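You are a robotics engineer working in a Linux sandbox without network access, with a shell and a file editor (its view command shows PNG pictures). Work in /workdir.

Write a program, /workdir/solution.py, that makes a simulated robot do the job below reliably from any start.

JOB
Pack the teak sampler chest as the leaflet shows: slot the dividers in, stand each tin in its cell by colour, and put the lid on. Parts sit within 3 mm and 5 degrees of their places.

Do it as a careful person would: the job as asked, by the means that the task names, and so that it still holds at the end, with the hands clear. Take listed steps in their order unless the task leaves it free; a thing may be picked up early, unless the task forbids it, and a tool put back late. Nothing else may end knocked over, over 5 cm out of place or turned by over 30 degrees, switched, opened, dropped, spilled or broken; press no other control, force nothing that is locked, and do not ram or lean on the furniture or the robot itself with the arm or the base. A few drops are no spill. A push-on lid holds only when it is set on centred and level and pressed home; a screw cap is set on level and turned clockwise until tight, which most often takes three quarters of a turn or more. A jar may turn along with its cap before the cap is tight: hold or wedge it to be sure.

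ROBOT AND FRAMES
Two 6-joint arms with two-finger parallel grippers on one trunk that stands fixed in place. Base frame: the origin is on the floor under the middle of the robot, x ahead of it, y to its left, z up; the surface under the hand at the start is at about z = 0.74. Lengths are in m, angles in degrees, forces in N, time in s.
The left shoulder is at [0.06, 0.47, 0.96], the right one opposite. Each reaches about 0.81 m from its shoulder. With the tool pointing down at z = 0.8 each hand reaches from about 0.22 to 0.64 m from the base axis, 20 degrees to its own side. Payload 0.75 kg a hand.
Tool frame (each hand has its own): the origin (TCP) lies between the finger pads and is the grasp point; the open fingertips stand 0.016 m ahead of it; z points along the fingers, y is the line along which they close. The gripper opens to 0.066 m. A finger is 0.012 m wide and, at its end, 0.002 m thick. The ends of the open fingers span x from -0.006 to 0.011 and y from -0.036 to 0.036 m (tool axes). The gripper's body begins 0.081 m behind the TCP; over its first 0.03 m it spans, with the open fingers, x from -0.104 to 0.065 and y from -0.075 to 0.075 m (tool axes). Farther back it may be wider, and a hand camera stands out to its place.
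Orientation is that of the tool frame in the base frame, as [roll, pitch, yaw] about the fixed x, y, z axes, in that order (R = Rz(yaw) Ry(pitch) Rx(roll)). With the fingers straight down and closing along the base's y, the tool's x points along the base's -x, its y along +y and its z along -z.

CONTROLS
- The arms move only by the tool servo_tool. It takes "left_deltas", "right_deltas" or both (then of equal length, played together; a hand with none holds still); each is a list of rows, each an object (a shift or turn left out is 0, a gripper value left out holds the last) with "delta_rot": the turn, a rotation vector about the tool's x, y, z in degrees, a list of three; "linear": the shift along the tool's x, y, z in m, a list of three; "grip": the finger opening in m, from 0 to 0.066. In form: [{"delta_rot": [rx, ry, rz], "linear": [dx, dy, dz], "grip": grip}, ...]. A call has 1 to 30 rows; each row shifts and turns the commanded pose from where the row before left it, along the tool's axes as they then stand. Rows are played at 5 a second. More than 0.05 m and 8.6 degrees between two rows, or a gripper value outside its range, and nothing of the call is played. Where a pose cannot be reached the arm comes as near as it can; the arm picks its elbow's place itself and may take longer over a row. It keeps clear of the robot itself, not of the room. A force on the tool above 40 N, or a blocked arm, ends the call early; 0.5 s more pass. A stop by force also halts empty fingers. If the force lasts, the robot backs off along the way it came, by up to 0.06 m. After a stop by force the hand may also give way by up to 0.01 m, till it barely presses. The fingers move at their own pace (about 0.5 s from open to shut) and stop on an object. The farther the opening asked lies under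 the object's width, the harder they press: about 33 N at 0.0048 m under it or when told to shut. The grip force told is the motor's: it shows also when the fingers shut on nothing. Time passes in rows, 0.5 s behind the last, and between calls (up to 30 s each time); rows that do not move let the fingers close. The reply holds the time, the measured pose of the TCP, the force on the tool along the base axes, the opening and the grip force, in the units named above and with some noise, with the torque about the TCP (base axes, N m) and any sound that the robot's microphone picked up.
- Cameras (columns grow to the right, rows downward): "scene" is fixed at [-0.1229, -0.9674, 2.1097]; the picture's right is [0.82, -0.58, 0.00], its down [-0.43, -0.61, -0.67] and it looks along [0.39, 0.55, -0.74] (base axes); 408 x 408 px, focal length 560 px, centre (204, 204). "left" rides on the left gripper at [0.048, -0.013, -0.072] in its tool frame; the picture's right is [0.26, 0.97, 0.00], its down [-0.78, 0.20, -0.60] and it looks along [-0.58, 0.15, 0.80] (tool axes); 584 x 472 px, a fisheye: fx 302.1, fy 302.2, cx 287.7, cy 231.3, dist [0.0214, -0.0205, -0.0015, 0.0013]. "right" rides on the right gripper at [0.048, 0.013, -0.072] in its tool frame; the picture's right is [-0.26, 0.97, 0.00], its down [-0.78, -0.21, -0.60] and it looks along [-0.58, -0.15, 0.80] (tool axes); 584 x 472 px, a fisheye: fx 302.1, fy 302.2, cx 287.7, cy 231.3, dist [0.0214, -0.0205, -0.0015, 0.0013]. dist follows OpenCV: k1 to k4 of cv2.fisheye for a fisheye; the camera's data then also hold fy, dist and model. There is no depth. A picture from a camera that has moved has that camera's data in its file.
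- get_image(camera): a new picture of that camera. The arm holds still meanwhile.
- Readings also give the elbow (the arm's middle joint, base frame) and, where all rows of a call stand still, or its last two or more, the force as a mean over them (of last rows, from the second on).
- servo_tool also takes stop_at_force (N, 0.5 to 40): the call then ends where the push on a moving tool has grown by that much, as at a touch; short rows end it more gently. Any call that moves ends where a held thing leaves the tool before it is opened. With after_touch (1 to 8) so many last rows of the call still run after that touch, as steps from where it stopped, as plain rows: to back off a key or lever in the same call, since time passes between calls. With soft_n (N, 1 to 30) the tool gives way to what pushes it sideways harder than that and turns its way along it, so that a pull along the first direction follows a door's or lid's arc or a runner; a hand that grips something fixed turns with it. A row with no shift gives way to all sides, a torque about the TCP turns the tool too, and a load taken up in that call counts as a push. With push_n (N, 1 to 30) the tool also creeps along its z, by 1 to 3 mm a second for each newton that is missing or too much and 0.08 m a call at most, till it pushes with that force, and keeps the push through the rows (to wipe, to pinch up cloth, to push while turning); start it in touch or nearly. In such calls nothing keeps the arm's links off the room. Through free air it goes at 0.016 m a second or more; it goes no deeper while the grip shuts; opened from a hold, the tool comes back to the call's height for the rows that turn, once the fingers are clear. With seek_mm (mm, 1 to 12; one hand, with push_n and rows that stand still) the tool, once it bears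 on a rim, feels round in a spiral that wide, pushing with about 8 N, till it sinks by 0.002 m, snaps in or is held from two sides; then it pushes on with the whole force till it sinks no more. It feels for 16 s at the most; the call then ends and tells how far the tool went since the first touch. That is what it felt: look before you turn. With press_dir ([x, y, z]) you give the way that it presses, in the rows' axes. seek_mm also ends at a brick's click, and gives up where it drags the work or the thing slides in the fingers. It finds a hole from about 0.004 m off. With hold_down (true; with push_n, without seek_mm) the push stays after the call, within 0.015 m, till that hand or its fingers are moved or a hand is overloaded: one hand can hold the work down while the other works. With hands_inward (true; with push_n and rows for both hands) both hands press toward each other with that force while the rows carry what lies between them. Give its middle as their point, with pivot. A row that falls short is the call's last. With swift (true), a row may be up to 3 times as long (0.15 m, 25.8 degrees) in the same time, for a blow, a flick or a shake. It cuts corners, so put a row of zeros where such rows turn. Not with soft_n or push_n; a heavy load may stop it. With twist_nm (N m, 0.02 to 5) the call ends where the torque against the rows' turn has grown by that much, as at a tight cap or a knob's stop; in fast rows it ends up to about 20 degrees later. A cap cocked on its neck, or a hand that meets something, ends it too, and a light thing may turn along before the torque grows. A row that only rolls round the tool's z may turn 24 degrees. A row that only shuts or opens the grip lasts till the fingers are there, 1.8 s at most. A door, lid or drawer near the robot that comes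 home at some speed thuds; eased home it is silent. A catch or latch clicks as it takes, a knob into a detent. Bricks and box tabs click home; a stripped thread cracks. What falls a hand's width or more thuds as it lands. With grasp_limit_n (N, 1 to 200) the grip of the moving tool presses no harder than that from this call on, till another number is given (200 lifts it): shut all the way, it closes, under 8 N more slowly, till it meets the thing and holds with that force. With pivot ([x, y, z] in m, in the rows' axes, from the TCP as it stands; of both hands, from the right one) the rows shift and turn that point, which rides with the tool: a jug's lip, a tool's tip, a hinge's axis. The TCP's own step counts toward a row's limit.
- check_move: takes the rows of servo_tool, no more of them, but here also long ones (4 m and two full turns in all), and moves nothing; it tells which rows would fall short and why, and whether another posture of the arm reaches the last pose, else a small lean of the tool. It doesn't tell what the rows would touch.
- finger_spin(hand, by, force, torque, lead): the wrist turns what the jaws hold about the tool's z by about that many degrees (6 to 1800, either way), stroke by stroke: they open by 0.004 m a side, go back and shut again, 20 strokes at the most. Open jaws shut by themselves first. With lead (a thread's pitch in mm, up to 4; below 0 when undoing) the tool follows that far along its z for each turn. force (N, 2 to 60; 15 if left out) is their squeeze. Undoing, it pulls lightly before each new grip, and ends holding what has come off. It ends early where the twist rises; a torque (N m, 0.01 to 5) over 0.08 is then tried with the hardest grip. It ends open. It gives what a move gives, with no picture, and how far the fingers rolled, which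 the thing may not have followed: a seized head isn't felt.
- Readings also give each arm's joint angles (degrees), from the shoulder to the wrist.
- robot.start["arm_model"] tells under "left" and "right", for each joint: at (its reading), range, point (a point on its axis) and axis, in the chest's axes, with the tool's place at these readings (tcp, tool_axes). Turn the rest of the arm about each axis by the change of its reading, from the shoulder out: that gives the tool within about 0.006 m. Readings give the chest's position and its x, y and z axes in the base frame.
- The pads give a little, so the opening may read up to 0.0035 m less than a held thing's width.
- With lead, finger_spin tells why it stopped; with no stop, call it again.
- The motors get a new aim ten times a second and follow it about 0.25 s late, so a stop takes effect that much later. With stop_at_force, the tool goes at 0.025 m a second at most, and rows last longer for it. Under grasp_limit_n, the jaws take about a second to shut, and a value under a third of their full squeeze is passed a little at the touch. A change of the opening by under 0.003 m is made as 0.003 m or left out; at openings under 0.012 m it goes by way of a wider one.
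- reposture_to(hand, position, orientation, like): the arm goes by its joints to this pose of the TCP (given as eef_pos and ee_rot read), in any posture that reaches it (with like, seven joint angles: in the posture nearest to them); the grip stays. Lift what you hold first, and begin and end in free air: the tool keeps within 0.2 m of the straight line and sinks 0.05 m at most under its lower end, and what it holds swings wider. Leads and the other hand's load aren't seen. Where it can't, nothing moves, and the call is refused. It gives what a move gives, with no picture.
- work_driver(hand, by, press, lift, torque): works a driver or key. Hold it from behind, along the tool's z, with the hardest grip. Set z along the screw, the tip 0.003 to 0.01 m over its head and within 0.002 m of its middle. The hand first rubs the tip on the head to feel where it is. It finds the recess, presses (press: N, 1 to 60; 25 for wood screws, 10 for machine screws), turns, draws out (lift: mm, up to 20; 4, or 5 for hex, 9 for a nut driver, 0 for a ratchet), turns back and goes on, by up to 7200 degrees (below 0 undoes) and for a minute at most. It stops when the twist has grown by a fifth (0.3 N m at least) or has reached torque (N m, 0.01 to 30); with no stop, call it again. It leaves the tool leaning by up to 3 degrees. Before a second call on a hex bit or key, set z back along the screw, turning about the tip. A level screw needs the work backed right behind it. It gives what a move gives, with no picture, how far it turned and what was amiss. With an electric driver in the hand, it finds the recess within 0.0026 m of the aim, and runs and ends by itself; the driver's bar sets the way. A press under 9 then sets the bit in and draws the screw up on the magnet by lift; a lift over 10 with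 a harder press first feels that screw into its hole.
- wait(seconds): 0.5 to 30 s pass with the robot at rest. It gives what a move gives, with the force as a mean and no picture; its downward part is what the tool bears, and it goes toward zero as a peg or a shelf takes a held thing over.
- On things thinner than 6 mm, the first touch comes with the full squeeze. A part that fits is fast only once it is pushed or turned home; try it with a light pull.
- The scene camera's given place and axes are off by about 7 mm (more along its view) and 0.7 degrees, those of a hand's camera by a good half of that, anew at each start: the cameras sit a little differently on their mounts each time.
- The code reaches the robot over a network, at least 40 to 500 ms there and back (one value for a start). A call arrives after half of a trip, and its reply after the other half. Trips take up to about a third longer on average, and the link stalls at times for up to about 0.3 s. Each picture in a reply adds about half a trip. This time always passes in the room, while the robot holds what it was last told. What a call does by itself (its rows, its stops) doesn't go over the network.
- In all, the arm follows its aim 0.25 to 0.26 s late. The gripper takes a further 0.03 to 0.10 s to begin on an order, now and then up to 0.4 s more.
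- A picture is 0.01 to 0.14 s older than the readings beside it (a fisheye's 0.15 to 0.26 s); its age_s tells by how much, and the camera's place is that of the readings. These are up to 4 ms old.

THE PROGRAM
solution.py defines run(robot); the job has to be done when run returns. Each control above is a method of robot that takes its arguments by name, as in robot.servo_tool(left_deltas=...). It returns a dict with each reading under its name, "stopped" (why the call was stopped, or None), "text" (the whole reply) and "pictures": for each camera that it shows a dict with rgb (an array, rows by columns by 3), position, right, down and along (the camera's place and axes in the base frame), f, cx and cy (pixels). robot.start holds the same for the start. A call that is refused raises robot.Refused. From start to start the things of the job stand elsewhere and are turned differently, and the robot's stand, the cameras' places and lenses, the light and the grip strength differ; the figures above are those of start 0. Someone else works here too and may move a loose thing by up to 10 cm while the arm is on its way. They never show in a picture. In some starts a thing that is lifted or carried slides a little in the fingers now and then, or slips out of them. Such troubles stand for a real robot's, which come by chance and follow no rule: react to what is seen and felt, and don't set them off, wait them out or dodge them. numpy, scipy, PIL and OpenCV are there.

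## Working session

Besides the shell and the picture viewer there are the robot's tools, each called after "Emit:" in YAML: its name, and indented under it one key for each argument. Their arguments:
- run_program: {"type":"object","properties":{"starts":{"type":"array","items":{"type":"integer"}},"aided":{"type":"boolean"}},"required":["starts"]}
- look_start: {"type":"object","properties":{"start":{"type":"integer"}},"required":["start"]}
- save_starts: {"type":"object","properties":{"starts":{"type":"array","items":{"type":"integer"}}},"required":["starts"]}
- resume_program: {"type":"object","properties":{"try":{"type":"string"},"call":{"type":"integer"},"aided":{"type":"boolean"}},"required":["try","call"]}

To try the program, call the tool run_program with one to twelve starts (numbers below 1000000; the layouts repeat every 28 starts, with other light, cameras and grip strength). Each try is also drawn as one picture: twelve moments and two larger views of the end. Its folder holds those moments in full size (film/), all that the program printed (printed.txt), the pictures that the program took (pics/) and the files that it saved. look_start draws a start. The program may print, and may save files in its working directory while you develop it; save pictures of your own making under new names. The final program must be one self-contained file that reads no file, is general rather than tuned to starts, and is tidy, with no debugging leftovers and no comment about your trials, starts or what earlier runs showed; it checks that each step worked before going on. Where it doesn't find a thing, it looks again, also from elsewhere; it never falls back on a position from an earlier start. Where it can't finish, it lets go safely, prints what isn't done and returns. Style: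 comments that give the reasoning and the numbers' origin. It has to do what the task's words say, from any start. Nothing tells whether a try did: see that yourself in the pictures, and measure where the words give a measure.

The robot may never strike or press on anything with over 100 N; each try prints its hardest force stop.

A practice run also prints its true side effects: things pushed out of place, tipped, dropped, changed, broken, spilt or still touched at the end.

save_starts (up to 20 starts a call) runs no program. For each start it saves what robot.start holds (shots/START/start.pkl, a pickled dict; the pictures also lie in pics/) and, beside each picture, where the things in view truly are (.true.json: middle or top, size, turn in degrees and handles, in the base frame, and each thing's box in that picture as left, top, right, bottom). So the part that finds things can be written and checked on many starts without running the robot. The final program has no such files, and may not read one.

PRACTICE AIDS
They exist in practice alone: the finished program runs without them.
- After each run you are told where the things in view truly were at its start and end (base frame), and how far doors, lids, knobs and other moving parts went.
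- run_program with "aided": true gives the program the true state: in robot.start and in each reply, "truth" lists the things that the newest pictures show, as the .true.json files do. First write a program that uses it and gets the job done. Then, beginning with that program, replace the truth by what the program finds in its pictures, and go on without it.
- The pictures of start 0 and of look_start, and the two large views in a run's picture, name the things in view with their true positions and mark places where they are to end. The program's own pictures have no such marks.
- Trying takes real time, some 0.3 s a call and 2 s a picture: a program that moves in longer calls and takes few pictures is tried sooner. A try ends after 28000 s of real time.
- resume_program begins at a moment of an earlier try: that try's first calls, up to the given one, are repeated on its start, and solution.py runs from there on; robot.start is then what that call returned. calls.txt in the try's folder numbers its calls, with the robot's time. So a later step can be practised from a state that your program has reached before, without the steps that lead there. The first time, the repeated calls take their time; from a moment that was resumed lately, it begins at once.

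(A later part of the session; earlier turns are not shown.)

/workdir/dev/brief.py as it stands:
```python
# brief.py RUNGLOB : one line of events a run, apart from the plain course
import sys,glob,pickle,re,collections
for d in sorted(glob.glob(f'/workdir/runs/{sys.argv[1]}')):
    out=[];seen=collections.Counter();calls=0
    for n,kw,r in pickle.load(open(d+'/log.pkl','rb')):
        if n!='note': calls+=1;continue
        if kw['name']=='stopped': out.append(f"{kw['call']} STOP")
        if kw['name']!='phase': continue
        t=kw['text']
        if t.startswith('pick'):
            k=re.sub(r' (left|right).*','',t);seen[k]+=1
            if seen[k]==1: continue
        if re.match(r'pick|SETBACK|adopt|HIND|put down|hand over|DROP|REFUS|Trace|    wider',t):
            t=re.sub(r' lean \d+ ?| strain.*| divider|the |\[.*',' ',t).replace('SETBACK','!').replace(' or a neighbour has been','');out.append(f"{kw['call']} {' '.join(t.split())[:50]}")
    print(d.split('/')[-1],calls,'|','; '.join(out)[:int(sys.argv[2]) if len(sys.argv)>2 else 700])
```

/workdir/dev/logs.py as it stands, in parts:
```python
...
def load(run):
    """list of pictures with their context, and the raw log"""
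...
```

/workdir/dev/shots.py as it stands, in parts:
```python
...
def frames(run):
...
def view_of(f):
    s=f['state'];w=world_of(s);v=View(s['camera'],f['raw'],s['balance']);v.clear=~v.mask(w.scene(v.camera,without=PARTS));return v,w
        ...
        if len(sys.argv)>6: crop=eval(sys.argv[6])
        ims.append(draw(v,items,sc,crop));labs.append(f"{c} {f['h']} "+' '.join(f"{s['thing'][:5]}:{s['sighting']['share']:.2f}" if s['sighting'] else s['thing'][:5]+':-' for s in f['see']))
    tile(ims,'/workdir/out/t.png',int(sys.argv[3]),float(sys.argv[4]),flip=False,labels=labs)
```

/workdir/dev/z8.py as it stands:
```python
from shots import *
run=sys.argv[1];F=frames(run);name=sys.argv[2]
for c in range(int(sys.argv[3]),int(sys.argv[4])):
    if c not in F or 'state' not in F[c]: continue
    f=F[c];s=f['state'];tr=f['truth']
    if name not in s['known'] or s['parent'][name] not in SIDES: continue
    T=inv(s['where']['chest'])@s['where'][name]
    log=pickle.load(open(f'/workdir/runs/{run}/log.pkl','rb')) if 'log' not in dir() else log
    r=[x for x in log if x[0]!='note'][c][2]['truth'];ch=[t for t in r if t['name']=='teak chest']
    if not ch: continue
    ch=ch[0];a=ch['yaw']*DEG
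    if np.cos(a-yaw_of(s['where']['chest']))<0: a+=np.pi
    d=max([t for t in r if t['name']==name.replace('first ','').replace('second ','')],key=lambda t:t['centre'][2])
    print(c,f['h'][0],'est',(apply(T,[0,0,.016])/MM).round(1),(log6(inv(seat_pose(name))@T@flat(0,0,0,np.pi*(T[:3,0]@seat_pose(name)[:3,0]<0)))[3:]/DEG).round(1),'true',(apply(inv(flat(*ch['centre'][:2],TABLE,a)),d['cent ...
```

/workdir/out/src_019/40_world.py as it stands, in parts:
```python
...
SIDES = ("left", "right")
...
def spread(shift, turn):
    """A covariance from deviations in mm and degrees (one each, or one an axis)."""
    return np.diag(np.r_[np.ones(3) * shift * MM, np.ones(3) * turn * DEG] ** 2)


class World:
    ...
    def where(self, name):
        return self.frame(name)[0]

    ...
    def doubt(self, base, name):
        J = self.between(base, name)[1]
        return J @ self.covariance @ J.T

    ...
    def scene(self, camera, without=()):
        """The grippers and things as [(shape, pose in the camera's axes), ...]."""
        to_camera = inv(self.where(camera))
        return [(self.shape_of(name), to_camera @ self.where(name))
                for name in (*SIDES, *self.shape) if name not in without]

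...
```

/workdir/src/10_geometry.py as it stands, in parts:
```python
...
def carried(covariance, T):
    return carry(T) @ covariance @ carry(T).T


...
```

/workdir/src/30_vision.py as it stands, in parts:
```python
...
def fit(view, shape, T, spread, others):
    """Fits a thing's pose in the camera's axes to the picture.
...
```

```bash
cd /workdir/dev; python3 story.py '022_start58' ml 600 692 | grep -v wider | cut -c1-170; python3 - <<'E'
import pickle,numpy as np
log=pickle.load(open('/workdir/runs/022_start58/log.pkl','rb'));R=[x for x in log if x[0]!='note']
for c in range(630,668):
    n,kw,r=R[c]
    if n!='get_image': print(c,n,r['time'],len(kw.get('left_deltas',[])),r['left_joint angles'],r['left_eef_pos'],r['left_contact_force'],r['stopped'])
E
```

```text
== 022_start58
601     move l 1 way [ 0.02 -0.39 -0.2   0.29 -0.14 -0.03] miss [-0.07  0.29 -0.08  0.15  0.1  -0.14]
603     move l 3 way [0.   0.56 0.   0.   0.   0.  ] miss [ 0.   -0.1  -0.05  0.07 -0.3  -0.01]
604   dipped to 0.0: -0.0 [-0.3  0.  -0.1]
607     move l 5 way [-0.   -2.5  -5.69 -0.04  8.18  0.19] miss [-0.03 -0.31  0.58  0.29 -0.31 -0.05]
608     move l 3 way [ -6.19 -12.41  17.93  -1.36  -8.2    9.14] miss [-0.05 -0.55  0.55 -0.01 -0.28 -0.06]
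609   final [] yel[ 1.9 -0.1  0.3] blu[-0.2 -2.  -0. ] gre[-0.3  0.6  0. ]
609 search lid
610     move l 6 way [ 18.23  -2.14 -12.24   0.13  14.55  -1.29] miss [-0.09  0.52 -0.5   0.16  0.56 -0.03]
612     move r 7 way [ -7.81  37.94 -56.53  -0.21  20.16 -29.78] miss [ 0.05 -0.03 -0.25 -0.14  0.17  0.06]
614     move l 7 way [ 22.97 -22.68  35.05  -0.48  -4.39  -0.36] miss [-0.18 -0.2  -1.1   0.49  0.32  0.06]
615     spotted lid [0.552 0.403 0.744] True 0 0.81 183
615     plan left cost 19 surcharge 0 lean 16
615 pick lid left lean 16 
616     move r 17 way [  -5.51   14.09    3.79   12.25  -13.56 -114.54] miss [ 0.13 -0.18 -0.04 -0.09 -0.03  0.15]
617     move r 1 way [-0.09  0.96  0.63  0.22 -1.64 -0.44] miss [ 0.09  0.1  -0.22 -0.16  0.19  0.16]
619     move l 6 way [ 13.94   4.71  16.94   3.41 -36.8   -9.02] miss [-0.11  0.02 -1.04  0.43  0.7  -0.22]
621     move l 5 way [ 0.41  5.24  3.27 -0.03 -7.96 -0.22] miss [ 0.03 -0.19 -0.44  0.53  0.35 -0.36]
623     move l 1 way [-0.03  0.32  0.37 -0.52 -0.36  0.39] miss [ 0.02 -0.09 -0.32  0.28  0.14 -0.13]
625     move l 1 way [-0.03  0.1   0.3  -0.31 -0.1   0.19] miss [ 0.06 -0.02 -0.25  0.3  -0.02 -0.16]
627     move l 3 way [-0.04  3.53  1.15  0.13 -4.37 -0.38] miss [ 0.11 -0.21  0.07  0.72 -0.17 -0.76]
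629     move l 1 way [-0.08  0.28 -0.12 -0.78  0.2   0.86] miss [-0.01 -0.1   0.05  0.48  0.07 -0.44]
632   gripped 21.4 of 22.2 miss 1.3 0.3
633     move l 6 way [-0.   -8.47 -4.31 -1.12 12.74  1.52] miss [-0.12 -0.08  0.03  0.37  0.03 -0.29]
634 carry lid
635     move l 22 way [-50.97  30.63 -55.31 -12.6   26.64  46.2 ] miss [-0.06  0.41  0.69 -0.24  0.07  0.12]
638     move l 2 way [  0.68  12.47 -26.05  -1.07  15.44  -2.02] miss [-0.01 -0.84  3.35  0.12 -1.46  0.69]
641     move l 3 way [ 0.08  0.   -3.42 -0.22  1.33 -0.05] miss [-0.04 -0.15  3.11 -0.09 -1.35  0.43]
644     move l 1 way [-0.08  0.96 -2.96  0.41  1.98 -0.9 ] miss [-0.02 -0.4   1.83 -0.14 -0.84  0.3 ]
647     move l 1 way [ 0.05  0.37 -1.81  0.12  0.86 -0.25] miss [-0.03 -0.96  3.31 -0.08 -1.41  0.54]
650     move l 3 way [ 0.02  3.7  -3.31  0.04 -1.34 -0.08] miss [ 0.01 -2.47  2.06 -0.28 -0.81  0.51]
653     move l 3 way [ 0.01  2.49 -2.03  0.19  0.79 -0.48] miss [-0.03 -1.75  1.18 -0.09 -0.4   0.31]
656     move l 2 way [ 0.01  1.76 -1.18  0.12  0.35 -0.3 ] miss [ 0.06 -1.67  6.11 -0.24 -2.79  0.97]
659     move l 2 way [-0.19  1.69 -6.13  0.68  5.8  -1.35] miss [-0.18 -1.41  6.01 -0.19 -3.69  1.01]
662     move l 4 way [ 0.67  2.5  -6.02 -1.37  6.63 -1.44] miss [ 0.   -3.95  4.45  0.13 -2.33  0.66]
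663     move l 7 way [-0.23  3.84 -4.44 -0.07  2.64 -0.86] miss [ 0.05 -3.39  2.89 -0.16 -1.27  0.78]
664     move l 10 way [-0.63  3.93 -2.88  1.66 -2.57 -0.5 ] miss [-0.   -3.58  5.44 -0.18 -2.88  0.77]
665     move l 5 way [ 0.09  3.92 -5.44  0.2   2.63 -0.6 ] miss [ 0.11 -4.11  6.97 -0.36 -3.72  1.  ]
667 SETBACK the lid or the chest is not where it should be
668     move l 4 way [ 0.   -1.   -6.95 -0.04  7.86 -1.26] miss [-0.01 -2.35  5.77 -0.   -2.71  0.81]
669 carry lid
670     move l 1 way [-0.48 -1.05  2.19  1.69 -5.36 -0.44] miss [ 0.03  0.07  2.65 -0.3  -1.4   0.28]
673     move l 3 way [ 0.8   0.93  1.89 -1.57 -0.57  0.7 ] miss [ 0.03 -0.6   2.6   0.   -1.26  0.4 ]
676     move l 2 way [ -0.21   6.39 -15.08   0.55   8.83  -1.37] miss [-0.03 -2.19  4.67 -0.09 -2.03  0.73]
679     move l 2 way [-0.25  2.46 -4.62  0.84  5.95 -1.26] miss [-0.03 -2.63  4.57  0.03 -2.22  0.63]
682     move l 1 way [ 0.19  2.46 -4.63 -0.45  1.3  -0.89] miss [-0.11 -1.9   5.34  0.15 -2.49  0.45]
685     move l 4 way [ 0.75  3.09 -5.34 -1.86  6.04  0.67] miss [-0.04 -3.62  5.93 -0.09 -2.93  1.17]
686     move l 3 way [-0.17  3.51 -5.93  0.16  3.02 -1.37] miss [-0.07 -4.04  5.7  -0.1  -2.65  0.9 ]
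687     move l 8 way [-0.49  4.52 -5.7   1.57 -1.19 -0.64] miss [ 0.02 -4.2   4.15 -0.13 -1.87  0.46]
688     move l 9 way [ 0.07  4.54 -4.16  0.17  1.55 -0.31] miss [ 0.1  -4.53  3.02  0.02 -1.33  0.52]
690   down 35.9 [ 0.6 -1.  28.3]
690 SETBACK the lid has caught on the lip
691     move l 2 way [ 0.   -0.93 -3.01 -0.07  3.9  -0.6 ] miss [ 0.05 -0.91  1.87 -0.14 -0.95  0.27]
692 carry lid
692 SETBACK the lid cannot be put in as it is held
692 put down lid
631 servo_tool 776.8 2 [8.1, 30.5, 0.0, 99.0, -1.4, 33.8, 15.1] [0.5482, 0.4034, 0.8067] [4.5, -0.6, -1.1] None
632 servo_tool 779.2 3 [8.0, 30.4, 0.0, 99.0, -1.1, 33.9, 14.8] [0.5481, 0.4036, 0.8071] [2.2, 0.1, -0.3] None
633 servo_tool 781.4 8 [8.1, 21.9, 0.0, 94.7, -0.3, 46.7, 13.6] [0.5482, 0.4013, 0.891] [-1.3, -0.5, -6.3] None
635 servo_tool 787.1 24 [59.1, 52.9, 0.0, 39.9, 12.5, 73.5, -32.7] [0.3437, -0.0855, 0.8885] [-10.5, 16.6, -4.3] None
638 servo_tool 789.0 4 [58.5, 64.4, 0.0, 17.6, 13.4, 87.2, -31.4] [0.35, -0.0914, 0.8868] [-5.9, 9.5, -2.7] None
641 servo_tool 791.2 5 [58.4, 64.4, 0.0, 17.0, 13.8, 87.4, -31.8] [0.35, -0.0926, 0.8905] [-3.7, 5.9, -2.5] None
644 servo_tool 793.0 3 [58.6, 65.2, 0.0, 15.4, 13.5, 88.7, -31.1] [0.3488, -0.0912, 0.8898] [-3.7, 7.1, -1.2] None
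647 servo_tool 794.8 3 [58.5, 64.8, 0.0, 16.5, 13.5, 88.4, -31.4] [0.3485, -0.09, 0.8879] [2.7, -3.6, 0.3] None
650 servo_tool 796.9 5 [58.5, 66.4, 0.0, 14.5, 13.6, 86.6, -31.7] [0.3529, -0.0978, 0.8833] [-4.4, 6.5, 4.7] None
653 servo_tool 799.0 5 [58.5, 67.4, 0.0, 13.2, 13.6, 87.2, -31.4] [0.3529, -0.0976, 0.8798] [-1.5, 2.1, 2.8] None
656 servo_tool 800.9 4 [58.4, 66.3, 0.0, 20.4, 13.7, 83.6, -32.5] [0.3505, -0.0926, 0.8516] [-7.6, 12.4, -3.1] None
659 servo_tool 802.9 4 [58.8, 66.7, 0.0, 20.2, 13.2, 85.8, -32.1] [0.3444, -0.0873, 0.8478] [8.1, -15.1, 1.1] None
662 servo_tool 805.3 6 [58.1, 65.7, 0.0, 17.6, 14.4, 90.7, -31.2] [0.3431, -0.0796, 0.8717] [-6.8, 10.9, 3.2] None
663 servo_tool 807.7 9 [58.3, 65.6, 0.0, 17.2, 14.7, 91.4, -31.2] [0.3401, -0.0799, 0.8752] [-10.6, 16.0, 2.3] None
664 servo_tool 810.7 12 [58.9, 66.1, 0.0, 19.5, 13.2, 86.1, -31.4] [0.3442, -0.0899, 0.8581] [-10.4, 18.1, 0.9] None
665 servo_tool 812.7 7 [58.7, 65.9, 0.0, 20.9, 13.3, 85.0, -31.8] [0.3455, -0.0887, 0.8521] [-6.4, 10.9, 5.9] None
```

```bash
cd /workdir/dev; python3 z8.py 022_start58 "second short divider" 115 262 | cut -c1-170 | awk 'NR%1==0' | head -70
```

```text
118 l est [ 310.8 -235.   103.7] [-0.  -0.2  1.6] true [ 312.1 -234.6  105. ] tilt 0 yaw 2.0 chest [0.311, -0.012] hand [-13.8   0.2  20.3] [ 
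120 l est [ 27.4   0.6 104.7] [-0.1  0.8 -0.3] true [ 28.    0.5 105. ] tilt 0 yaw 0.0 chest [0.311, -0.012] hand [-13.9   0.1  20. ] [ 
121 r est [ 27.2   0.7 105.2] [-0.2  0.7 -0.3] true [ 28.    0.5 105. ] tilt 0 yaw 0.0 chest [0.311, -0.012] hand [-13.8   0.   19.5] [ 
124 l est [26.2 -1.1 68.8] [ 0.6 -0.2 -0.1] true [27.  -0.5 66. ] tilt 5 yaw 1.0 chest [0.311, -0.012] hand [-14.1  -0.1  19.4] [ 
125 r est [26.7  0.4 66.1] [-0.1 -5.2  0.2] true [27.  -0.5 66. ] tilt 5 yaw 1.0 chest [0.311, -0.012] hand [-12.6   0.4  22.1] [ 
127 l est [25.  -0.9 67.7] [ 1.3  0.6 -0.2] true [25.  -1.6 68. ] tilt 2 yaw 0.0 chest [0.311, -0.012] hand [-13.1   0.   22. ] [ 
129 l est [25.1 -1.2 69.9] [ 0.6  0.5 -0. ] true [25.  -1.6 70. ] tilt 1 yaw 0.0 chest [0.311, -0.012] hand [-13.1   0.1  22.1] [ 
131 l est [26.8 -0.7 61.8] [-0.   0.5 -0. ] true [27.  -0.5 62. ] tilt 1 yaw 0.0 chest [0.311, -0.012] hand [-13.2   0.1  22.1] [ 
132 r est [26.8 -0.5 61.8] [-0.1  0.1  0. ] true [27.  -0.5 62. ] tilt 1 yaw 0.0 chest [0.311, -0.012] hand [-13.1   0.1  22.1] [ 
134 l est [27.3  2.5 50.4] [-0.5  1.9  1. ] true [27.   0.5 54. ] tilt 9 yaw 0.0 chest [0.311, -0.012] hand [-12.3   0.7  22.4] [ 
135 r est [27.4  2.1 50.3] [-0.4  2.8  0.9] true [27.   0.5 54. ] tilt 9 yaw 0.0 chest [0.311, -0.012] hand [-12.6   0.8  22.5] [ 
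137 l est [27.7 -1.2 47. ] [0.6 3.  1. ] true [26.  1. 53.] tilt 10 yaw -1.0 chest [0.313, -0.014] hand [-12.4   1.5  10.4] [ 
138 r est [27.9  1.9 52.2] [0.4 9.3 0.9] true [26.  1. 53.] tilt 10 yaw -1.0 chest [0.313, -0.014] hand [-9.5  1.4  5.1] [  2.
141 l est [25.2 -1.6 69.9] [ 1.4  0.7 -1.7] true [24. -2. 72.] tilt 2 yaw -2.0 chest [0.313, -0.015] hand [-10.3   0.3   4.7] [ 
142 r est [25.1 -1.6 70.9] [ 1.3  1.  -1.8] true [24. -2. 72.] tilt 2 yaw -2.0 chest [0.313, -0.015] hand [-10.3   0.2   3.9] [ 
144 l est [24.9 -0.1 69.1] [ 0.8  0.2 -0.5] true [24.  0. 70.] tilt 1 yaw -1.0 chest [0.313, -0.015] hand [-10.3   0.2   3.9] [ 
146 l est [25.8 -1.7 69.1] [ 0.7  0.6 -0. ] true [25. -2. 70.] tilt 1 yaw 0.0 chest [0.313, -0.015] hand [-10.3   0.2   3.9] [ 
148 l est [25.7 -1.3 69. ] [0.6 0.5 0. ] true [25. -1. 70.] tilt 1 yaw 0.0 chest [0.313, -0.015] hand [-10.3   0.2   3.9] [ 
150 l est [27.9  0.4 58.9] [ 0.1 -0.2  0.1] true [27.  0. 60.] tilt 0 yaw 0.0 chest [0.313, -0.015] hand [-10.4   0.2   3.9] [ 
151 r est [28.   0.5 59. ] [ 0.  -0.5  0.1] true [27.  0. 59.] tilt 0 yaw 0.0 chest [0.313, -0.015] hand [-10.3   0.2   3.7] [ 
153 l est [27.4  0.3 48.4] [0.2 0.2 0. ] true [27.  0. 49.] tilt 1 yaw 0.0 chest [0.313, -0.015] hand [-10.4   0.2   3.8] [ 
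154 r est [27.3  0.2 49. ] [ 0.2  0.5 -0. ] true [27.  0. 49.] tilt 1 yaw 0.0 chest [0.313, -0.015] hand [-10.4   0.1   3.2] [ 
156 l est [26.8  0.2 37.7] [0.2 0.4 0.1] true [27.  0. 38.] tilt 1 yaw 0.0 chest [0.314, -0.017] hand [-10.4   0.3   3.3] [ 
157 r est [26.8  0.2 38.1] [0.2 0.6 0. ] true [27.  0. 38.] tilt 1 yaw 0.0 chest [0.314, -0.017] hand [-10.4   0.2   2.9] [ 
160 l est [26.9 -0.3 41.4] [0.1 0.3 0. ] true [27.  0. 41.] tilt 0 yaw 0.0 chest [0.314, -0.017] hand [-10.4   0.2   2.9] [ 
161 r est [26.9 -0.4 41.6] [0.1 0.4 0. ] true [27.  0. 42.] tilt 0 yaw 0.0 chest [0.314, -0.017] hand [-10.4   0.2   2.8] [ 
163 l est [26.6 -0.7 43.3] [0.3 0.2 0. ] true [26. -1. 43.] tilt 0 yaw 0.0 chest [0.314, -0.018] hand [-10.4   0.2   2.8] [ 
165 l est [26.9 -0.5 45.4] [0.7 0.5 0.1] true [26.  0. 45.] tilt 1 yaw 0.0 chest [0.316, -0.02] hand [-10.4   0.1   2.8] [ 
167 l est [26.5  0.3 43.9] [0.2 0.1 0. ] true [27.   0.5 44. ] tilt 0 yaw 0.0 chest [0.316, -0.022] hand [-10.4   0.1   2.8] [ 
169 l est [26.5 -0.8 43.7] [0.5 0.3 0. ] true [26.  -0.5 43. ] tilt 0 yaw 0.0 chest [0.317, -0.023] hand [-10.4   0.1   2.8] [ 
171 l est [26.5 -0.8 43.8] [0.4 0.3 0. ] true [27.  -0.5 44. ] tilt 0 yaw 0.0 chest [0.317, -0.024] hand [-10.4   0.1   2.8] [ 
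173 l est [26.6 -0.7 43.8] [0.5 0.3 0. ] true [27.  -0.5 44. ] tilt 0 yaw 0.0 chest [0.317, -0.024] hand [-10.4   0.1   2.9] [ 
175 l est [26.7 -0.7 43.7] [0.5 0.4 0. ] true [27.  -0.5 44. ] tilt 0 yaw 0.0 chest [0.317, -0.024] hand [-10.4   0.1   2.9] [ 
177 l est [26.7 -0.7 43.5] [ 0.1  0.1 -0. ] true [27.  -0.5 43. ] tilt 0 yaw 0.0 chest [0.317, -0.024] hand [-10.4   0.1   2.9] [ 
179 l est [26.6 -0.6 41.4] [ 0.3  0.3 -0. ] true [27.  -0.5 41. ] tilt 0 yaw 0.0 chest [0.317, -0.024] hand [-10.4   0.1   2.9] [ 
181 l est [27.1  0.2 38.5] [ 0.3  0.2 -0. ] true [27.   0.5 39. ] tilt 0 yaw 0.0 chest [0.317, -0.024] hand [-10.4   0.1   2.9] [ 
182 r est [29.9  1.9 38.1] [-0.1 -0.2  0.2] true [27.   0.5 38. ] tilt 0 yaw 0.0 chest [0.317, -0.024] hand [-10.4   0.2   3.7] [ 
185 l est [26.7 -0.5 44.4] [0.4 0.2 0.1] true [26.  -0.5 45. ] tilt 0 yaw 0.0 chest [0.319, -0.027] hand [-10.4   0.2   3.7] [ 
186 r est [26.8 -0.5 44.8] [0.4 0.3 0.1] true [26.  -0.5 45. ] tilt 0 yaw 0.0 chest [0.319, -0.027] hand [-10.4   0.1   3.3] [ 
188 l est [26.7 -0.6 43.7] [0.4 0.2 0.1] true [27.  -0.5 44. ] tilt 0 yaw 0.0 chest [0.319, -0.028] hand [-10.4   0.2   3.4] [ 
190 l est [26.6 -0.5 43.7] [0.2 0.1 0.1] true [26.  -0.5 44. ] tilt 0 yaw 0.0 chest [0.319, -0.028] hand [-10.3   0.2   3.4] [ 
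192 l est [26.7 -0.4 41.6] [0.3 0.2 0. ] true [27.  -0.5 42. ] tilt 1 yaw 0.0 chest [0.319, -0.029] hand [-10.3   0.2   3.4] [ 
194 l est [26.3 -0.6 43.2] [ 0.3  0.2 -0. ] true [26.  -0.5 44. ] tilt 1 yaw 0.0 chest [0.32, -0.03] hand [-10.3   0.2   3.5] [ 
196 l est [26.1 -0.6 44. ] [ 0.4  0.2 -0. ] true [26.  -0.5 45. ] tilt 1 yaw 0.0 chest [0.321, -0.031] hand [-10.3   0.2   3.5] [ 
198 l est [27.  -0.3 45.7] [1.  0.5 0.1] true [27.   0.5 46. ] tilt 1 yaw 0.0 chest [0.322, -0.033] hand [-10.3   0.2   3.5] [ 
200 l est [26.8 -0.3 42.2] [0.2 0.5 0.1] true [26.  -0.5 43. ] tilt 1 yaw 0.0 chest [0.322, -0.033] hand [-10.3   0.2   3.5] [ 
202 l est [26.9 -0.4 42.3] [0.3 0.3 0.2] true [26.  -0.5 43. ] tilt 1 yaw 0.0 chest [0.322, -0.033] hand [-10.3   0.2   3.5] [ 
204 l est [26.8 -0.4 42.6] [0.2 0.3 0.1] true [27.  -0.5 43. ] tilt 1 yaw 0.0 chest [0.322, -0.034] hand [-10.3   0.2   3.5] [ 
206 l est [27.5  0.5 37.9] [0.2 0.  0.1] true [27.   0.5 39. ] tilt 0 yaw 0.0 chest [0.322, -0.034] hand [-10.2   0.2   3.5] [ 
207 r est [31.1  2.6 37.7] [-0.2  0.  -0.1] true [27.   0.5 39. ] tilt 0 yaw 0.0 chest [0.322, -0.034] hand [-10.2   0.2   4.1] [ 
210 l est [26.7 -0.3 42.9] [0.6 0.3 0.1] true [27.  -0.5 44. ] tilt 1 yaw 0.0 chest [0.324, -0.039] hand [-10.2   0.3   4.1] [ 
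211 r est [31.2  1.4 42.5] [0.6 0.3 0. ] true [27.  -0.5 44. ] tilt 1 yaw 0.0 chest [0.324, -0.039] hand [-10.2   0.3   4.5] [ 
213 l est [26.9 -0.2 42.9] [0.4 0.3 0. ] true [26. -1. 44.] tilt 1 yaw 0.0 chest [0.326, -0.043] hand [-10.2   0.3   4.5] [ 
215 l est [26.8 -0.2 43. ] [0.5 0.2 0. ] true [26. -1. 45.] tilt 1 yaw 0.0 chest [0.326, -0.044] hand [-10.1   0.4   4.5] [ 
217 l est [26.7 -0.3 43.4] [0.2 0.  0. ] true [26.  0. 45.] tilt 1 yaw 0.0 chest [0.327, -0.045] hand [-10.1   0.4   4.4] [ 
219 l est [26.8 -0.3 42.7] [0.3 0.1 0.1] true [26. -1. 44.] tilt 1 yaw 0.0 chest [0.327, -0.045] hand [-10.1   0.4   4.4] [ 
221 l est [27.2 -0.1 43.7] [0.8 0.3 0.1] true [26.  -0.5 45. ] tilt 1 yaw 0.0 chest [0.328, -0.047] hand [-10.1   0.4   4.4] [ 
223 l est [26.9 -0.2 43.6] [0.3 0.2 0. ] true [27.  -0.5 45. ] tilt 1 yaw 0.0 chest [0.328, -0.049] hand [-10.1   0.4   4.4] [ 
225 l est [26.8 -0.2 43.9] [0.2 0.1 0. ] true [27.  -0.5 45. ] tilt 1 yaw 0.0 chest [0.329, -0.05] hand [-10.1   0.4   4.4] [ 
227 l est [27.2  0.  44.4] [0.8 0.6 0.2] true [26.   0.5 46. ] tilt 2 yaw 0.0 chest [0.331, -0.052] hand [-10.    0.4   4.4] [ 
229 l est [27.  -0.  43.1] [ 0.3  0.2 -0. ] true [27.  -0.5 45. ] tilt 1 yaw 0.0 chest [0.331, -0.053] hand [-10.    0.4   4.4] [ 
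231 l est [27.4  0.8 37.2] [ 0.3 -0.1  0.2] true [27.   0.5 39. ] tilt 1 yaw 0.0 chest [0.331, -0.053] hand [-9.9  0.4  4.3] [  0.
232 r est [33.1  3.7 36.4] [0.1 0.1 0.1] true [27.   0.5 39. ] tilt 1 yaw 0.0 chest [0.331, -0.053] hand [-10.    0.5   5. ] [ 
234 l est [27.1  0.9 36.3] [ 0.4 -0.4  0.2] true [27.  0. 38.] tilt 1 yaw 0.0 chest [0.335, -0.06] hand [-10.    0.6   4.7] [ 
235 r est [32.2  4.2 35.6] [ 0.5 -0.2 -0. ] true [27.  0. 38.] tilt 1 yaw 0.0 chest [0.335, -0.06] hand [-10.1   0.6   5.2] [ 
238 l est [27.2 -0.2 44.3] [ 0.5 -0.   0.3] true [26.  -0.5 46. ] tilt 0 yaw 0.0 chest [0.338, -0.066] hand [-10.1   0.6   5.1] [ 
239 r est [33.6  3.2 43.2] [ 0.7 -0.1  0.7] true [26.  -0.5 46. ] tilt 0 yaw 0.0 chest [0.338, -0.066] hand [-10.2   0.7   5.9] [ 
241 l est [27.3 -0.  42.9] [ 0.3 -0.2  0.2] true [27.  -0.5 46. ] tilt 1 yaw 0.0 chest [0.342, -0.074] hand [-10.1   0.7   5.8] [ 
243 l est [27.3  0.1 43. ] [ 0.2 -0.   0.1] true [27.  -0.5 46. ] tilt 1 yaw 0.0 chest [0.342, -0.074] hand [-10.1   0.7   5.7] [ 
245 l est [27.2  0.  43. ] [ 0.1 -0.1  0.1] true [27.  -0.5 46. ] tilt 1 yaw 0.0 chest [0.342, -0.074] hand [-10.1   0.7   5.6] [ 
```

```bash
cd /workdir/dev; python3 story.py '022_start58' hl 105 262 | cut -c1-130
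```

```text
== 022_start58
105   final [] fir[-0.2 -0.   0.1]
105     plan left cost 6 surcharge 0 lean 0
105 pick second short divider left lean 0 
110   hover 27 [ 1.2  0.2 55.3 -0.   0.4 -0.3]
112   hover 27 [ 0.3 -0.5  0.5 -0.1  0.   0.1]
114   hover 0 [0.2 0.1 0.5 0.1 0.1 0. ]
116   gripped 3.1 of 4.0 miss 0.5 0.2
118 carry second short divider
125     wider second short divider 0.43 0.77 [-2.9  0.8 -2.8  0.8  5.1  0.3]
125   hover 2.1 entry [-2.18  0.35] [0.35 5.34 0.17] miss [2.18 0.52]
127   hover 3.7 entry [ 0.47 -1.25] [-0.97 -0.39 -0.17] miss [0.48 1.41]
129   hover 5.9 entry [ 0.44 -0.29] [ 0.   -0.16 -0.01] miss [0.44 0.3 ]
132   dipped to 35.6: 33.5 [-0.2 -0.5 33.4]
135   half 24.7 [ 0.5  1.3 21.9]
137     wider second short divider 0.81 0.82 [ 0.2  0.9 12.   0.2 -2.6  1.1]
138     wider second short divider 0.79 0.82 [-1.1  0.2  5.4  0.2 -6.3 -0.2]
138   pushed 32.9 [ 0.8 -0.7 24. ]
142   hover 6.9 entry [ 0.74 -0.33] [-0.7  -0.6  -1.76] miss [0.8  2.01]
144   hover 5.1 entry [-0.71 -0.9 ] [-0.37  0.1  -0.45] miss [0.72 1.34]
146   hover 5.1 entry [1.   0.04] [-0.2  -0.26 -0.02] miss [1.   0.06]
148   hover 5.0 entry [ 0.54 -0.03] [-0.09 -0.19  0.02] miss [0.54 0.05]
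151   dipped to 35.6: 31.2 [ 1.   0.6 30.6]
154   half 21.1 [ 0.3  0.  20.6]
157   pushed 10.4 [-0.2 -0.   9.8]
161   hover 2.8 entry [-0.05  0.8 ] [ 0.21 -0.2   0.02] miss [0.05 0.82]
163   hover 4.5 entry [-0.11  0.97] [0.16 0.09 0.01] miss [0.11 0.98]
165     wider chest 0.77 0.78 [-2.9 -1.3  0.2  0.1 -0.  -0. ]
165   hover 6.6 entry [-0.6   1.81] [-0.08 -0.17  0.09] miss [0.6 1.9]
167   hover 5.1 entry [-1.23  1.09] [0.25 0.23 0.05] miss [1.23 1.14]
169   hover 4.9 entry [-0.09  0.92] [ 0.   -0.03  0.03] miss [0.09 0.95]
171   hover 5.0 entry [-0.1   0.94] [ 0.02 -0.02  0.04] miss [0.1  0.98]
173   hover 5.0 entry [-0.19  1.02] [-0.01 -0.07  0.03] miss [0.19 1.04]
175   hover 4.9 entry [-0.1   1.05] [-0.04 -0.09  0.04] miss [0.11 1.09]
177   hover 4.7 entry [-0.15  1.09] [ 0.34  0.22 -0.04] miss [0.16 1.13]
179   hover 2.6 entry [0.2 0.4] [-0.02 -0.11 -0.05] miss [0.2  0.44]
182     wider chest 0.61 0.62 [-3.2 -1.9 -0.4 -0.3  0.6 -0.1]
182   dipped to 10.4: 9.9 [2.9 2.  9.7]
186   hover 6.0 entry [-0.57  1.56] [0.12 0.   0.08] miss [0.58 1.63]
188   hover 5.0 entry [-0.36  1.14] [0.06 0.1  0.06] miss [0.36 1.2 ]
190   hover 4.9 entry [-0.39  1.1 ] [0.28 0.2  0.08] miss [0.4  1.18]
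192   hover 2.9 entry [-0.1   0.47] [-0.08 -0.08  0.01] miss [0.1  0.48]
194   hover 4.4 entry [-0.24  0.57] [ 0.09  0.06 -0.04] miss [0.24 0.61]
196   hover 5.2 entry [-0.3   0.63] [ 0.06  0.06 -0.  ] miss [0.3  0.63]
198     wider chest 0.69 0.70 [-2.5 -1.   0.   0.2 -0.3 -0.1]
198   hover 6.9 entry [-0.86  1.81] [-0.34 -0.12  0.06] miss [0.86 1.87]
200   hover 3.4 entry [-0.18  0.78] [ 0.1  -0.27  0.13] miss [0.19 0.9 ]
202   hover 3.6 entry [-0.2   0.87] [ 0.06 -0.1   0.15] miss [0.21 1.01]
204   hover 3.8 entry [-0.25  0.83] [ 0.12 -0.04  0.07] miss [0.25 0.9 ]
207     wider chest 0.58 0.58 [-4.5 -2.5 -0.2 -0.3  0.6  0.2]
207   dipped to 10.4: 9.3 [4.2 2.6 9.3]
211     wider chest 0.40 0.58 [-4.7 -1.8 -0.2 -0.2  0.1  0.1]
211   hover 3.8 entry [-2.03  5.18] [-0.23 -0.05  0.01] miss [2.03 5.19]
213   hover 4.1 entry [-0.44  0.98] [-0.06 -0.11  0.  ] miss [0.44 0.98]
215   hover 4.2 entry [-0.49  0.97] [-0.09  0.03  0.01] miss [0.49 0.98]
217   hover 4.6 entry [-0.57  1.06] [0.24 0.24 0.04] miss [0.57 1.1 ]
219   hover 3.9 entry [-0.39  0.84] [0.08 0.15 0.12] miss [0.4  0.96]
221     wider chest 0.81 0.80 [-2.2 -1.1 -0.   0.1 -0.2 -0.2]
221   hover 4.9 entry [-0.73  1.39] [-0.34 -0.03  0.05] miss [0.73 1.45]
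223   hover 4.9 entry [-0.67  1.25] [0.11 0.05 0.04] miss [0.67 1.29]
225   hover 5.1 entry [-0.69  1.24] [0.22 0.14 0.02] miss [0.69 1.26]
227     wider chest 0.71 0.72 [-3.4 -1.8 -0.3  0.1 -0.1 -0.2]
227   hover 5.6 entry [-0.84  1.56] [-0.31 -0.3   0.17] miss [0.85 1.72]
229   hover 4.3 entry [-0.67  1.2 ] [ 0.1   0.03 -0.  ] miss [0.67 1.2 ]
232     wider chest 0.42 0.53 [-6.6 -3.2 -0.4 -0.3  0.5  0.1]
232   dipped to 10.4: 8.1 [6.  3.7 8. ]
235     wider chest 0.45 0.53 [-6.  -3.6 -0.2 -0.2  0.1  0.2]
235   pushed 7.4 [5.1 4.3 7.2]
239     wider chest 0.39 0.54 [-6.4 -3.3  0.1 -0.1  0.  -0.3]
239   hover 4.4 entry [-4.06  7.66] [-0.28  0.31  0.65] miss [4.08 8.28]
241   hover 4.2 entry [-0.8   1.45] [0.05 0.4  0.21] miss [0.8  1.66]
243   hover 4.2 entry [-0.82  1.43] [0.18 0.23 0.12] miss [0.82 1.55]
245   hover 4.3 entry [-0.82  1.38] [0.21 0.29 0.14] miss [0.82 1.52]
247   hover 3.8 entry [-0.6   0.75] [0.04 0.11 0.05] miss [0.6 0.8]
249   hover 3.2 entry [-0.49  0.44] [ 0.08  0.15 -0.03] miss [0.49 0.46]
252     wider chest 0.22 0.51 [-8.6 -4.3 -0.1 -0.   0.  -0.4]
252   dipped to 10.4: 6.5 [8.8 6.2 5.8]
253 STOPPED ['left hand out of reach, approached as far as the arm can: row 3 (row 3: joint 2 at its end (1 is at the shoulder); s
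254 SETBACK the left arm was stopped
260 carry second short divider
260 SETBACK the second short divider cannot be put in as it is held
261 carry second short divider
261 SETBACK the second short divider cannot be put in as it is held
261 put down second short divider
```

```bash
cd /workdir/dev; cat > wide.py <<'E'
# wide.py GLOB : narrow against wide fit for held dividers near the chest
from shots import *
for d in sorted(glob.glob(f'/workdir/runs/{sys.argv[1]}')):
    run=d.split('/')[-1];F=frames(run)
    log=pickle.load(open(d+'/log.pkl','rb'));R=[x for x in log if x[0]!='note']
    for c,f in F.items():
        if 'state' not in f: continue
        s=f['state']
        for q in f['see']:
            n=q['thing']
            if 'divider' not in n or s['parent'].get(n) not in SIDES or not q['sighting'] or s['where'][n][2,3]>0.80 or 'chest' not in s['known']: continue
            if np.linalg.norm(s['where'][n][:2,3]-s['where']['chest'][:2,3])>.05: continue
            v,w=view_of(f)
            slack=carried(spread((5,0.5,5),(1,6,2)),w.value[n])
            wide=fit(v,w.shape[n],q['before'],w.doubt(v.camera,n)+slack,w.scene(v.camera,[n]))
            tr=[t for t in R[c][2]['truth'] if t['name']==n.replace('first ','').replace('second ','')]
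            if not tr or not wide: continue
            t=max(tr,key=lambda t:t['centre'][2]);cam=w.where(v.camera)
            tilt=lambda T:np.degrees(np.arccos(min(1,(cam@T)[2,2])))
            nar=q['sighting']
            if abs(tilt(nar['pose'])-t['tilt'])>1.6 or abs(tilt(wide.pose)-t['tilt'])>1.6 or wide.share>nar['share']+.06:
                print(run[-2:],c,'own' if f['h']==s['parent'][n] else 'oth',n[:3],f"narrow {nar['share']:.2f} {nar['points']} sur {nar['surprise']:.1f} tilt {tilt(nar['pose']):.1f} | wide {wide.share:.2f} {wide.points} tilt {tilt(wide.pose):.1f} | true {t['tilt']}")
E
(python3 wide.py '022_start5*' > ../out/w1.txt &  python3 wide.py '022_start6*' > ../out/w2.txt; wait); cat ../out/w1.txt ../out/w2.txt
```

```text
56 55 own lon narrow 0.82 109 sur 0.5 tilt 0.6 | wide 0.80 108 tilt 2.8 | true 1
56 62 own lon narrow 0.84 107 sur 0.8 tilt 0.8 | wide 0.85 108 tilt 2.6 | true 1
56 65 own lon narrow 0.91 56 sur 0.9 tilt 0.8 | wide 0.67 85 tilt 4.5 | true 0
56 66 oth lon narrow 0.79 19 sur 0.6 tilt 0.7 | wide 0.79 18 tilt 1.8 | true 0
56 98 oth fir narrow 0.78 46 sur 0.7 tilt 0.4 | wide 0.86 44 tilt 0.8 | true 0
57 164 oth sec narrow 0.76 16 sur 0.8 tilt 0.4 | wide 0.88 18 tilt 0.3 | true 0
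58 54 own lon narrow 0.92 108 sur 0.5 tilt 0.4 | wide 0.91 110 tilt 1.8 | true 0
58 124 own sec narrow 0.82 67 sur 1.9 tilt 0.7 | wide 0.98 65 tilt 4.2 | true 5
58 134 own sec narrow 0.82 66 sur 2.5 tilt 1.8 | wide 0.85 67 tilt 4.3 | true 9
58 135 oth sec narrow 0.63 26 sur 1.7 tilt 2.8 | wide 0.81 46 tilt 7.8 | true 9
58 137 own sec narrow 0.82 78 sur 2.5 tilt 3.0 | wide 0.87 78 tilt 5.1 | true 10
58 167 own sec narrow 0.81 84 sur 0.8 tilt 0.2 | wide 0.82 84 tilt 3.7 | true 0
58 169 own sec narrow 0.81 81 sur 0.6 tilt 0.1 | wide 0.81 81 tilt 2.9 | true 0
58 188 own sec narrow 0.83 82 sur 0.4 tilt 0.3 | wide 0.81 84 tilt 1.7 | true 0
58 207 oth sec narrow 0.67 27 sur 1.6 tilt 0.2 | wide 0.78 22 tilt 0.2 | true 0
58 225 own sec narrow 0.85 87 sur 0.4 tilt 0.2 | wide 0.85 86 tilt 3.2 | true 1
58 227 own sec narrow 0.84 85 sur 0.4 tilt 0.3 | wide 0.84 87 tilt 3.2 | true 2
58 232 oth sec narrow 0.65 22 sur 2.4 tilt 0.3 | wide 0.81 24 tilt 2.6 | true 1
58 235 oth sec narrow 0.61 24 sur 1.9 tilt 0.5 | wide 0.72 25 tilt 1.9 | true 1
58 252 oth sec narrow 0.59 25 sur 3.3 tilt 0.1 | wide 0.81 23 tilt 1.5 | true 1
58 317 oth sec narrow 0.73 57 sur 1.5 tilt 1.3 | wide 0.82 55 tilt 2.4 | true 1
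58 328 oth sec narrow 0.76 49 sur 1.7 tilt 1.0 | wide 0.82 50 tilt 1.6 | true 0
59 54 own lon narrow 0.84 107 sur 1.2 tilt 0.7 | wide 0.84 107 tilt 4.7 | true 2
59 58 own lon narrow 0.83 107 sur 0.8 tilt 0.9 | wide 0.81 106 tilt 3.5 | true 1
59 61 own lon narrow 0.84 108 sur 0.8 tilt 0.8 | wide 0.81 106 tilt 3.3 | true 1
59 98 oth fir narrow 0.77 58 sur 1.4 tilt 0.4 | wide 0.88 55 tilt 0.7 | true 0
59 114 own fir narrow 0.86 23 sur 2.2 tilt 1.5 | wide 0.91 28 tilt 6.2 | true 0
59 151 oth sec narrow 0.75 17 sur 0.7 tilt 0.4 | wide 0.87 18 tilt 0.6 | true 0
60 47 own lon narrow 0.61 114 sur 0.7 tilt 0.8 | wide 0.60 116 tilt 3.5 | true 1
60 50 own lon narrow 0.59 116 sur 0.5 tilt 0.5 | wide 0.58 117 tilt 4.1 | true 1
60 52 own lon narrow 0.65 115 sur 0.7 tilt 0.6 | wide 0.64 115 tilt 3.8 | true 1
60 54 own lon narrow 0.66 115 sur 0.6 tilt 0.4 | wide 0.64 118 tilt 3.2 | true 1
60 56 own lon narrow 0.63 115 sur 0.6 tilt 0.5 | wide 0.60 115 tilt 3.8 | true 1
60 58 own lon narrow 0.60 115 sur 0.7 tilt 0.1 | wide 0.60 116 tilt 2.3 | true 0
60 61 own lon narrow 0.63 114 sur 0.8 tilt 0.4 | wide 0.63 116 tilt 4.0 | true 0
60 64 own lon narrow 0.74 79 sur 0.5 tilt 0.1 | wide 0.58 98 tilt 3.2 | true 0
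60 128 own fir narrow 0.98 23 sur 0.6 tilt 0.4 | wide 0.86 44 tilt 2.8 | true 0
61 56 own lon narrow 0.88 135 sur 0.4 tilt 0.6 | wide 0.84 137 tilt 2.0 | true 0
61 73 own lon narrow 0.90 138 sur 1.6 tilt 0.8 | wide 0.92 140 tilt 2.9 | true 4
61 80 own lon narrow 0.88 140 sur 0.5 tilt 0.6 | wide 0.90 139 tilt 2.8 | true 1
61 93 oth lon narrow 0.82 39 sur 1.2 tilt 0.9 | wide 0.82 18 tilt 1.7 | true 0
61 184 oth sec narrow 0.74 21 sur 0.6 tilt 0.2 | wide 0.81 18 tilt 1.1 | true 1
63 56 own lon narrow 0.93 107 sur 0.4 tilt 0.8 | wide 0.91 106 tilt 2.9 | true 1
63 60 own lon narrow 0.97 52 sur 0.7 tilt 0.8 | wide 0.89 105 tilt 2.2 | true 0
63 61 oth lon narrow 0.77 45 sur 1.3 tilt 0.9 | wide 0.73 22 tilt 1.7 | true 0
```

```bash
cd /workdir/dev; python3 shots.py 022_start58 "[131,132,134,135,156,157]" 3 0.8
```

```text
(no output)
```

View /workdir/out/t.png

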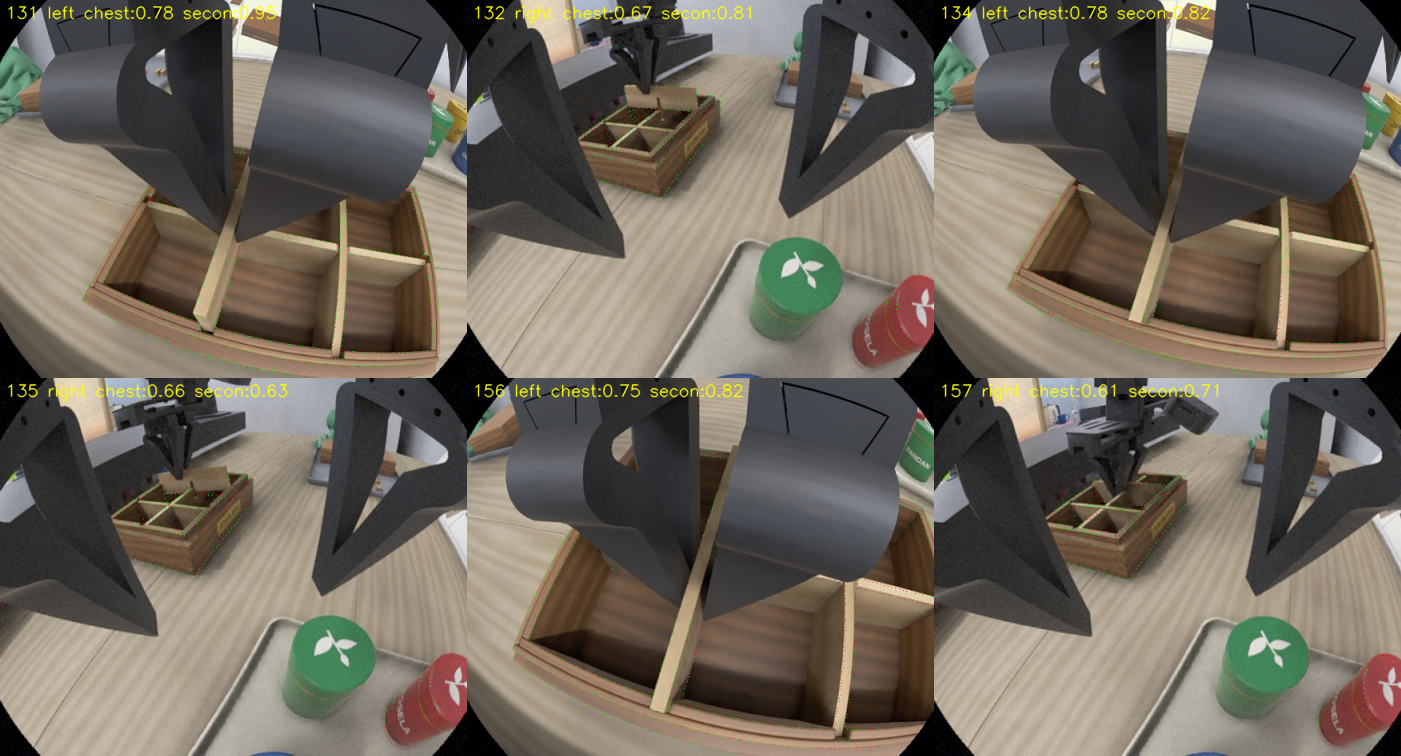

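```bash
cd /workdir/dev; python3 brief.py '022_start6[01]' 1500; python3 story.py '022_start60' h 330 450 | cut -c1-150
```

```text
022_start60 499 | 77 wider first short 0.66 0.69; 81 wider first short 0.68 0.69; 308 wider white tin 0.82 0.85; 345 wider green tin 0.84 0.86; 362 pick green tin left; 402 pick red tin right; 421 pick black tin right
022_start61 508 | 74 wider long 0.70 0.77; 106 wider first short 0.75 0.78; 110 wider first short 0.72 0.73; 149 wider second short 0.71 0.76; 155 wider second short 0.65 0.76; 243 ! black tin moved; 243 pick black tin right; 257 ! fingers do not get to black tin; 257 pick black tin right; 270 ! fingers do not get to black tin; 270 pick black tin right; 321 ! fingers do not get to red tin; 321 pick red tin right
== 022_start60
333   final [] whi[-0.5  1.2  0.6]
333 pick green tin right lean 0 
335   hover 29 [ 1.6  0.7 48.9  0.3  0.2 -0.4]
337   hover 29 [-0.1  0.9  1.5  0.3 -0.1 -0.5]
339   hover 0 [ 0.9 -1.7  1.4 -0.1  0.2  0.6]
341   gripped 43.7 of 45.0 miss 2.3 0.6
343 carry green tin
345     wider green tin 0.84 0.86 [-0.8  0.3 -4.1  0.3  0.5 -0.3]
348   hover 5.9 entry [-0.52 -1.98] [-0.43  0.07  0.27] miss [0.52 1.98]
350   hover 2.9 entry [ 0.48 -0.97] [-0.01 -0.42  0.35] miss [0.48 0.97]
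352   dipped to 35.6: 33.3 [ 1.4  1.  33.1]
355   hover 3.7 entry [-0.63 -0.36] [-0.25 -0.    0.04] miss [0.63 0.36]
357   dipped to 0.0: 0.9 [-0.8  0.6  0.6]
362   final [] gre[-2.2  0.8  0.2]
362 pick green tin left lean 0 
365   hover 29 [-0.1  0.6 51.8  0.1 -0.1 -0.1]
367   hover 29 [-0.1  0.5 -3.6 -0.2  0.   0.5]
369   hover 0 [-0.5  2.  -3.1 -0.2 -0.1  0.1]
372   hover 0 [ 1.1  1.3 -1.5  0.3  0.1 -0.4]
374   gripped 43.7 of 45.0 miss 1.8 0.5
377   hover 0.9 entry [-1.58 -1.02] [-0.6  -0.28  0.4 ] miss [1.58 1.02]
379   hover 0.7 entry [-0.23 -1.51] [-0.18  0.23 -0.18] miss [0.23 1.51]
381   hover 9.0 entry [ 0.14 -0.44] [ 0.07 -0.43 -0.18] miss [0.14 0.44]
383   dipped to 0.0: 0.2 [-0.4  2.4  0. ]
386   hover 1.0 entry [ 0.22 -0.78] [-0.02 -0.11  0.22] miss [0.22 0.78]
388   dipped to 0.0: 0.0 [ 0.4  1.4 -0.1]
391   hover 1.4 entry [ 1.25 -1.89] [ 0.02 -0.23  0.02] miss [1.25 1.89]
393   hover 2.3 entry [1.15 0.1 ] [ 0.08 -0.41 -0.05] miss [1.15 0.1 ]
395   hover 4.2 entry [-0.28 -0.71] [-0.2   0.12  0.27] miss [0.28 0.71]
397   dipped to 0.0: 0.4 [0.6 1.  0.2]
402   final [] red[-2.9  2.  -0. ] whi[-0.8  1.1  1.1] gre[-0.3  0.3  0.1]
402 pick red tin right lean 0 
405   hover 29 [ 1.5 -1.6 50.8  0.2  0.1  0. ]
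407   hover 29 [-0.4  1.  -0.2  0.2  0.1 -0. ]
409   hover 0 [-0.7  0.1 -1.7  0.3  0.2  0.3]
411   gripped 44.0 of 45.0 miss 1.1 0.5
414   hover 5.9 entry [0.27 0.65] [ 0.14 -0.12  0.07] miss [0.27 0.65]
416   dipped to 0.0: 0.0 [-1.  -0.2 -0.1]
421   final [] bla[-1.7 -3.8  0.6] red[-1.6 -0.4  0.2] whi[0.  1.5 1.1]
421 pick black tin right lean 0 
423   hover 29 [-1.   0.1 49.6 -0.   0.1 -0.1]
425   hover 29 [-1.  -1.5 -1.3 -0.2 -0.4 -0.4]
427   hover 0 [-0.4 -1.3 -1.6  0.  -0.4  0.5]
429   gripped 44.0 of 45.1 miss 1.6 0.6
432   hover 2.5 entry [-0.    1.89] [ 0.01  0.24 -0.11] miss [0.   1.89]
434   hover 2.5 entry [1.49 0.72] [ 0.05 -0.19  0.08] miss [1.49 0.72]
436   hover 3.4 entry [-0.38  0.01] [-0.11  0.12  0.13] miss [0.38 0.01]
438   dipped to 0.0: -0.0 [ 0.3 -1.2 -0.2]
443   final [] yel[ 1.5 -0.4  0.5] bla[ 0.1 -1.7  0.1] red[-1.6 -0.6  0.3] blu[1.3 0.9 0.3] whi[0.1 1.3 1.1]
443 pick lid left lean 0 
448   hover 31 [ 0.4 -2.4 49.6  0.7 -0.   0.1]
450   hover 31 [ 3.3 -0.   1.6 -0.1  0.2 -0.1]
```

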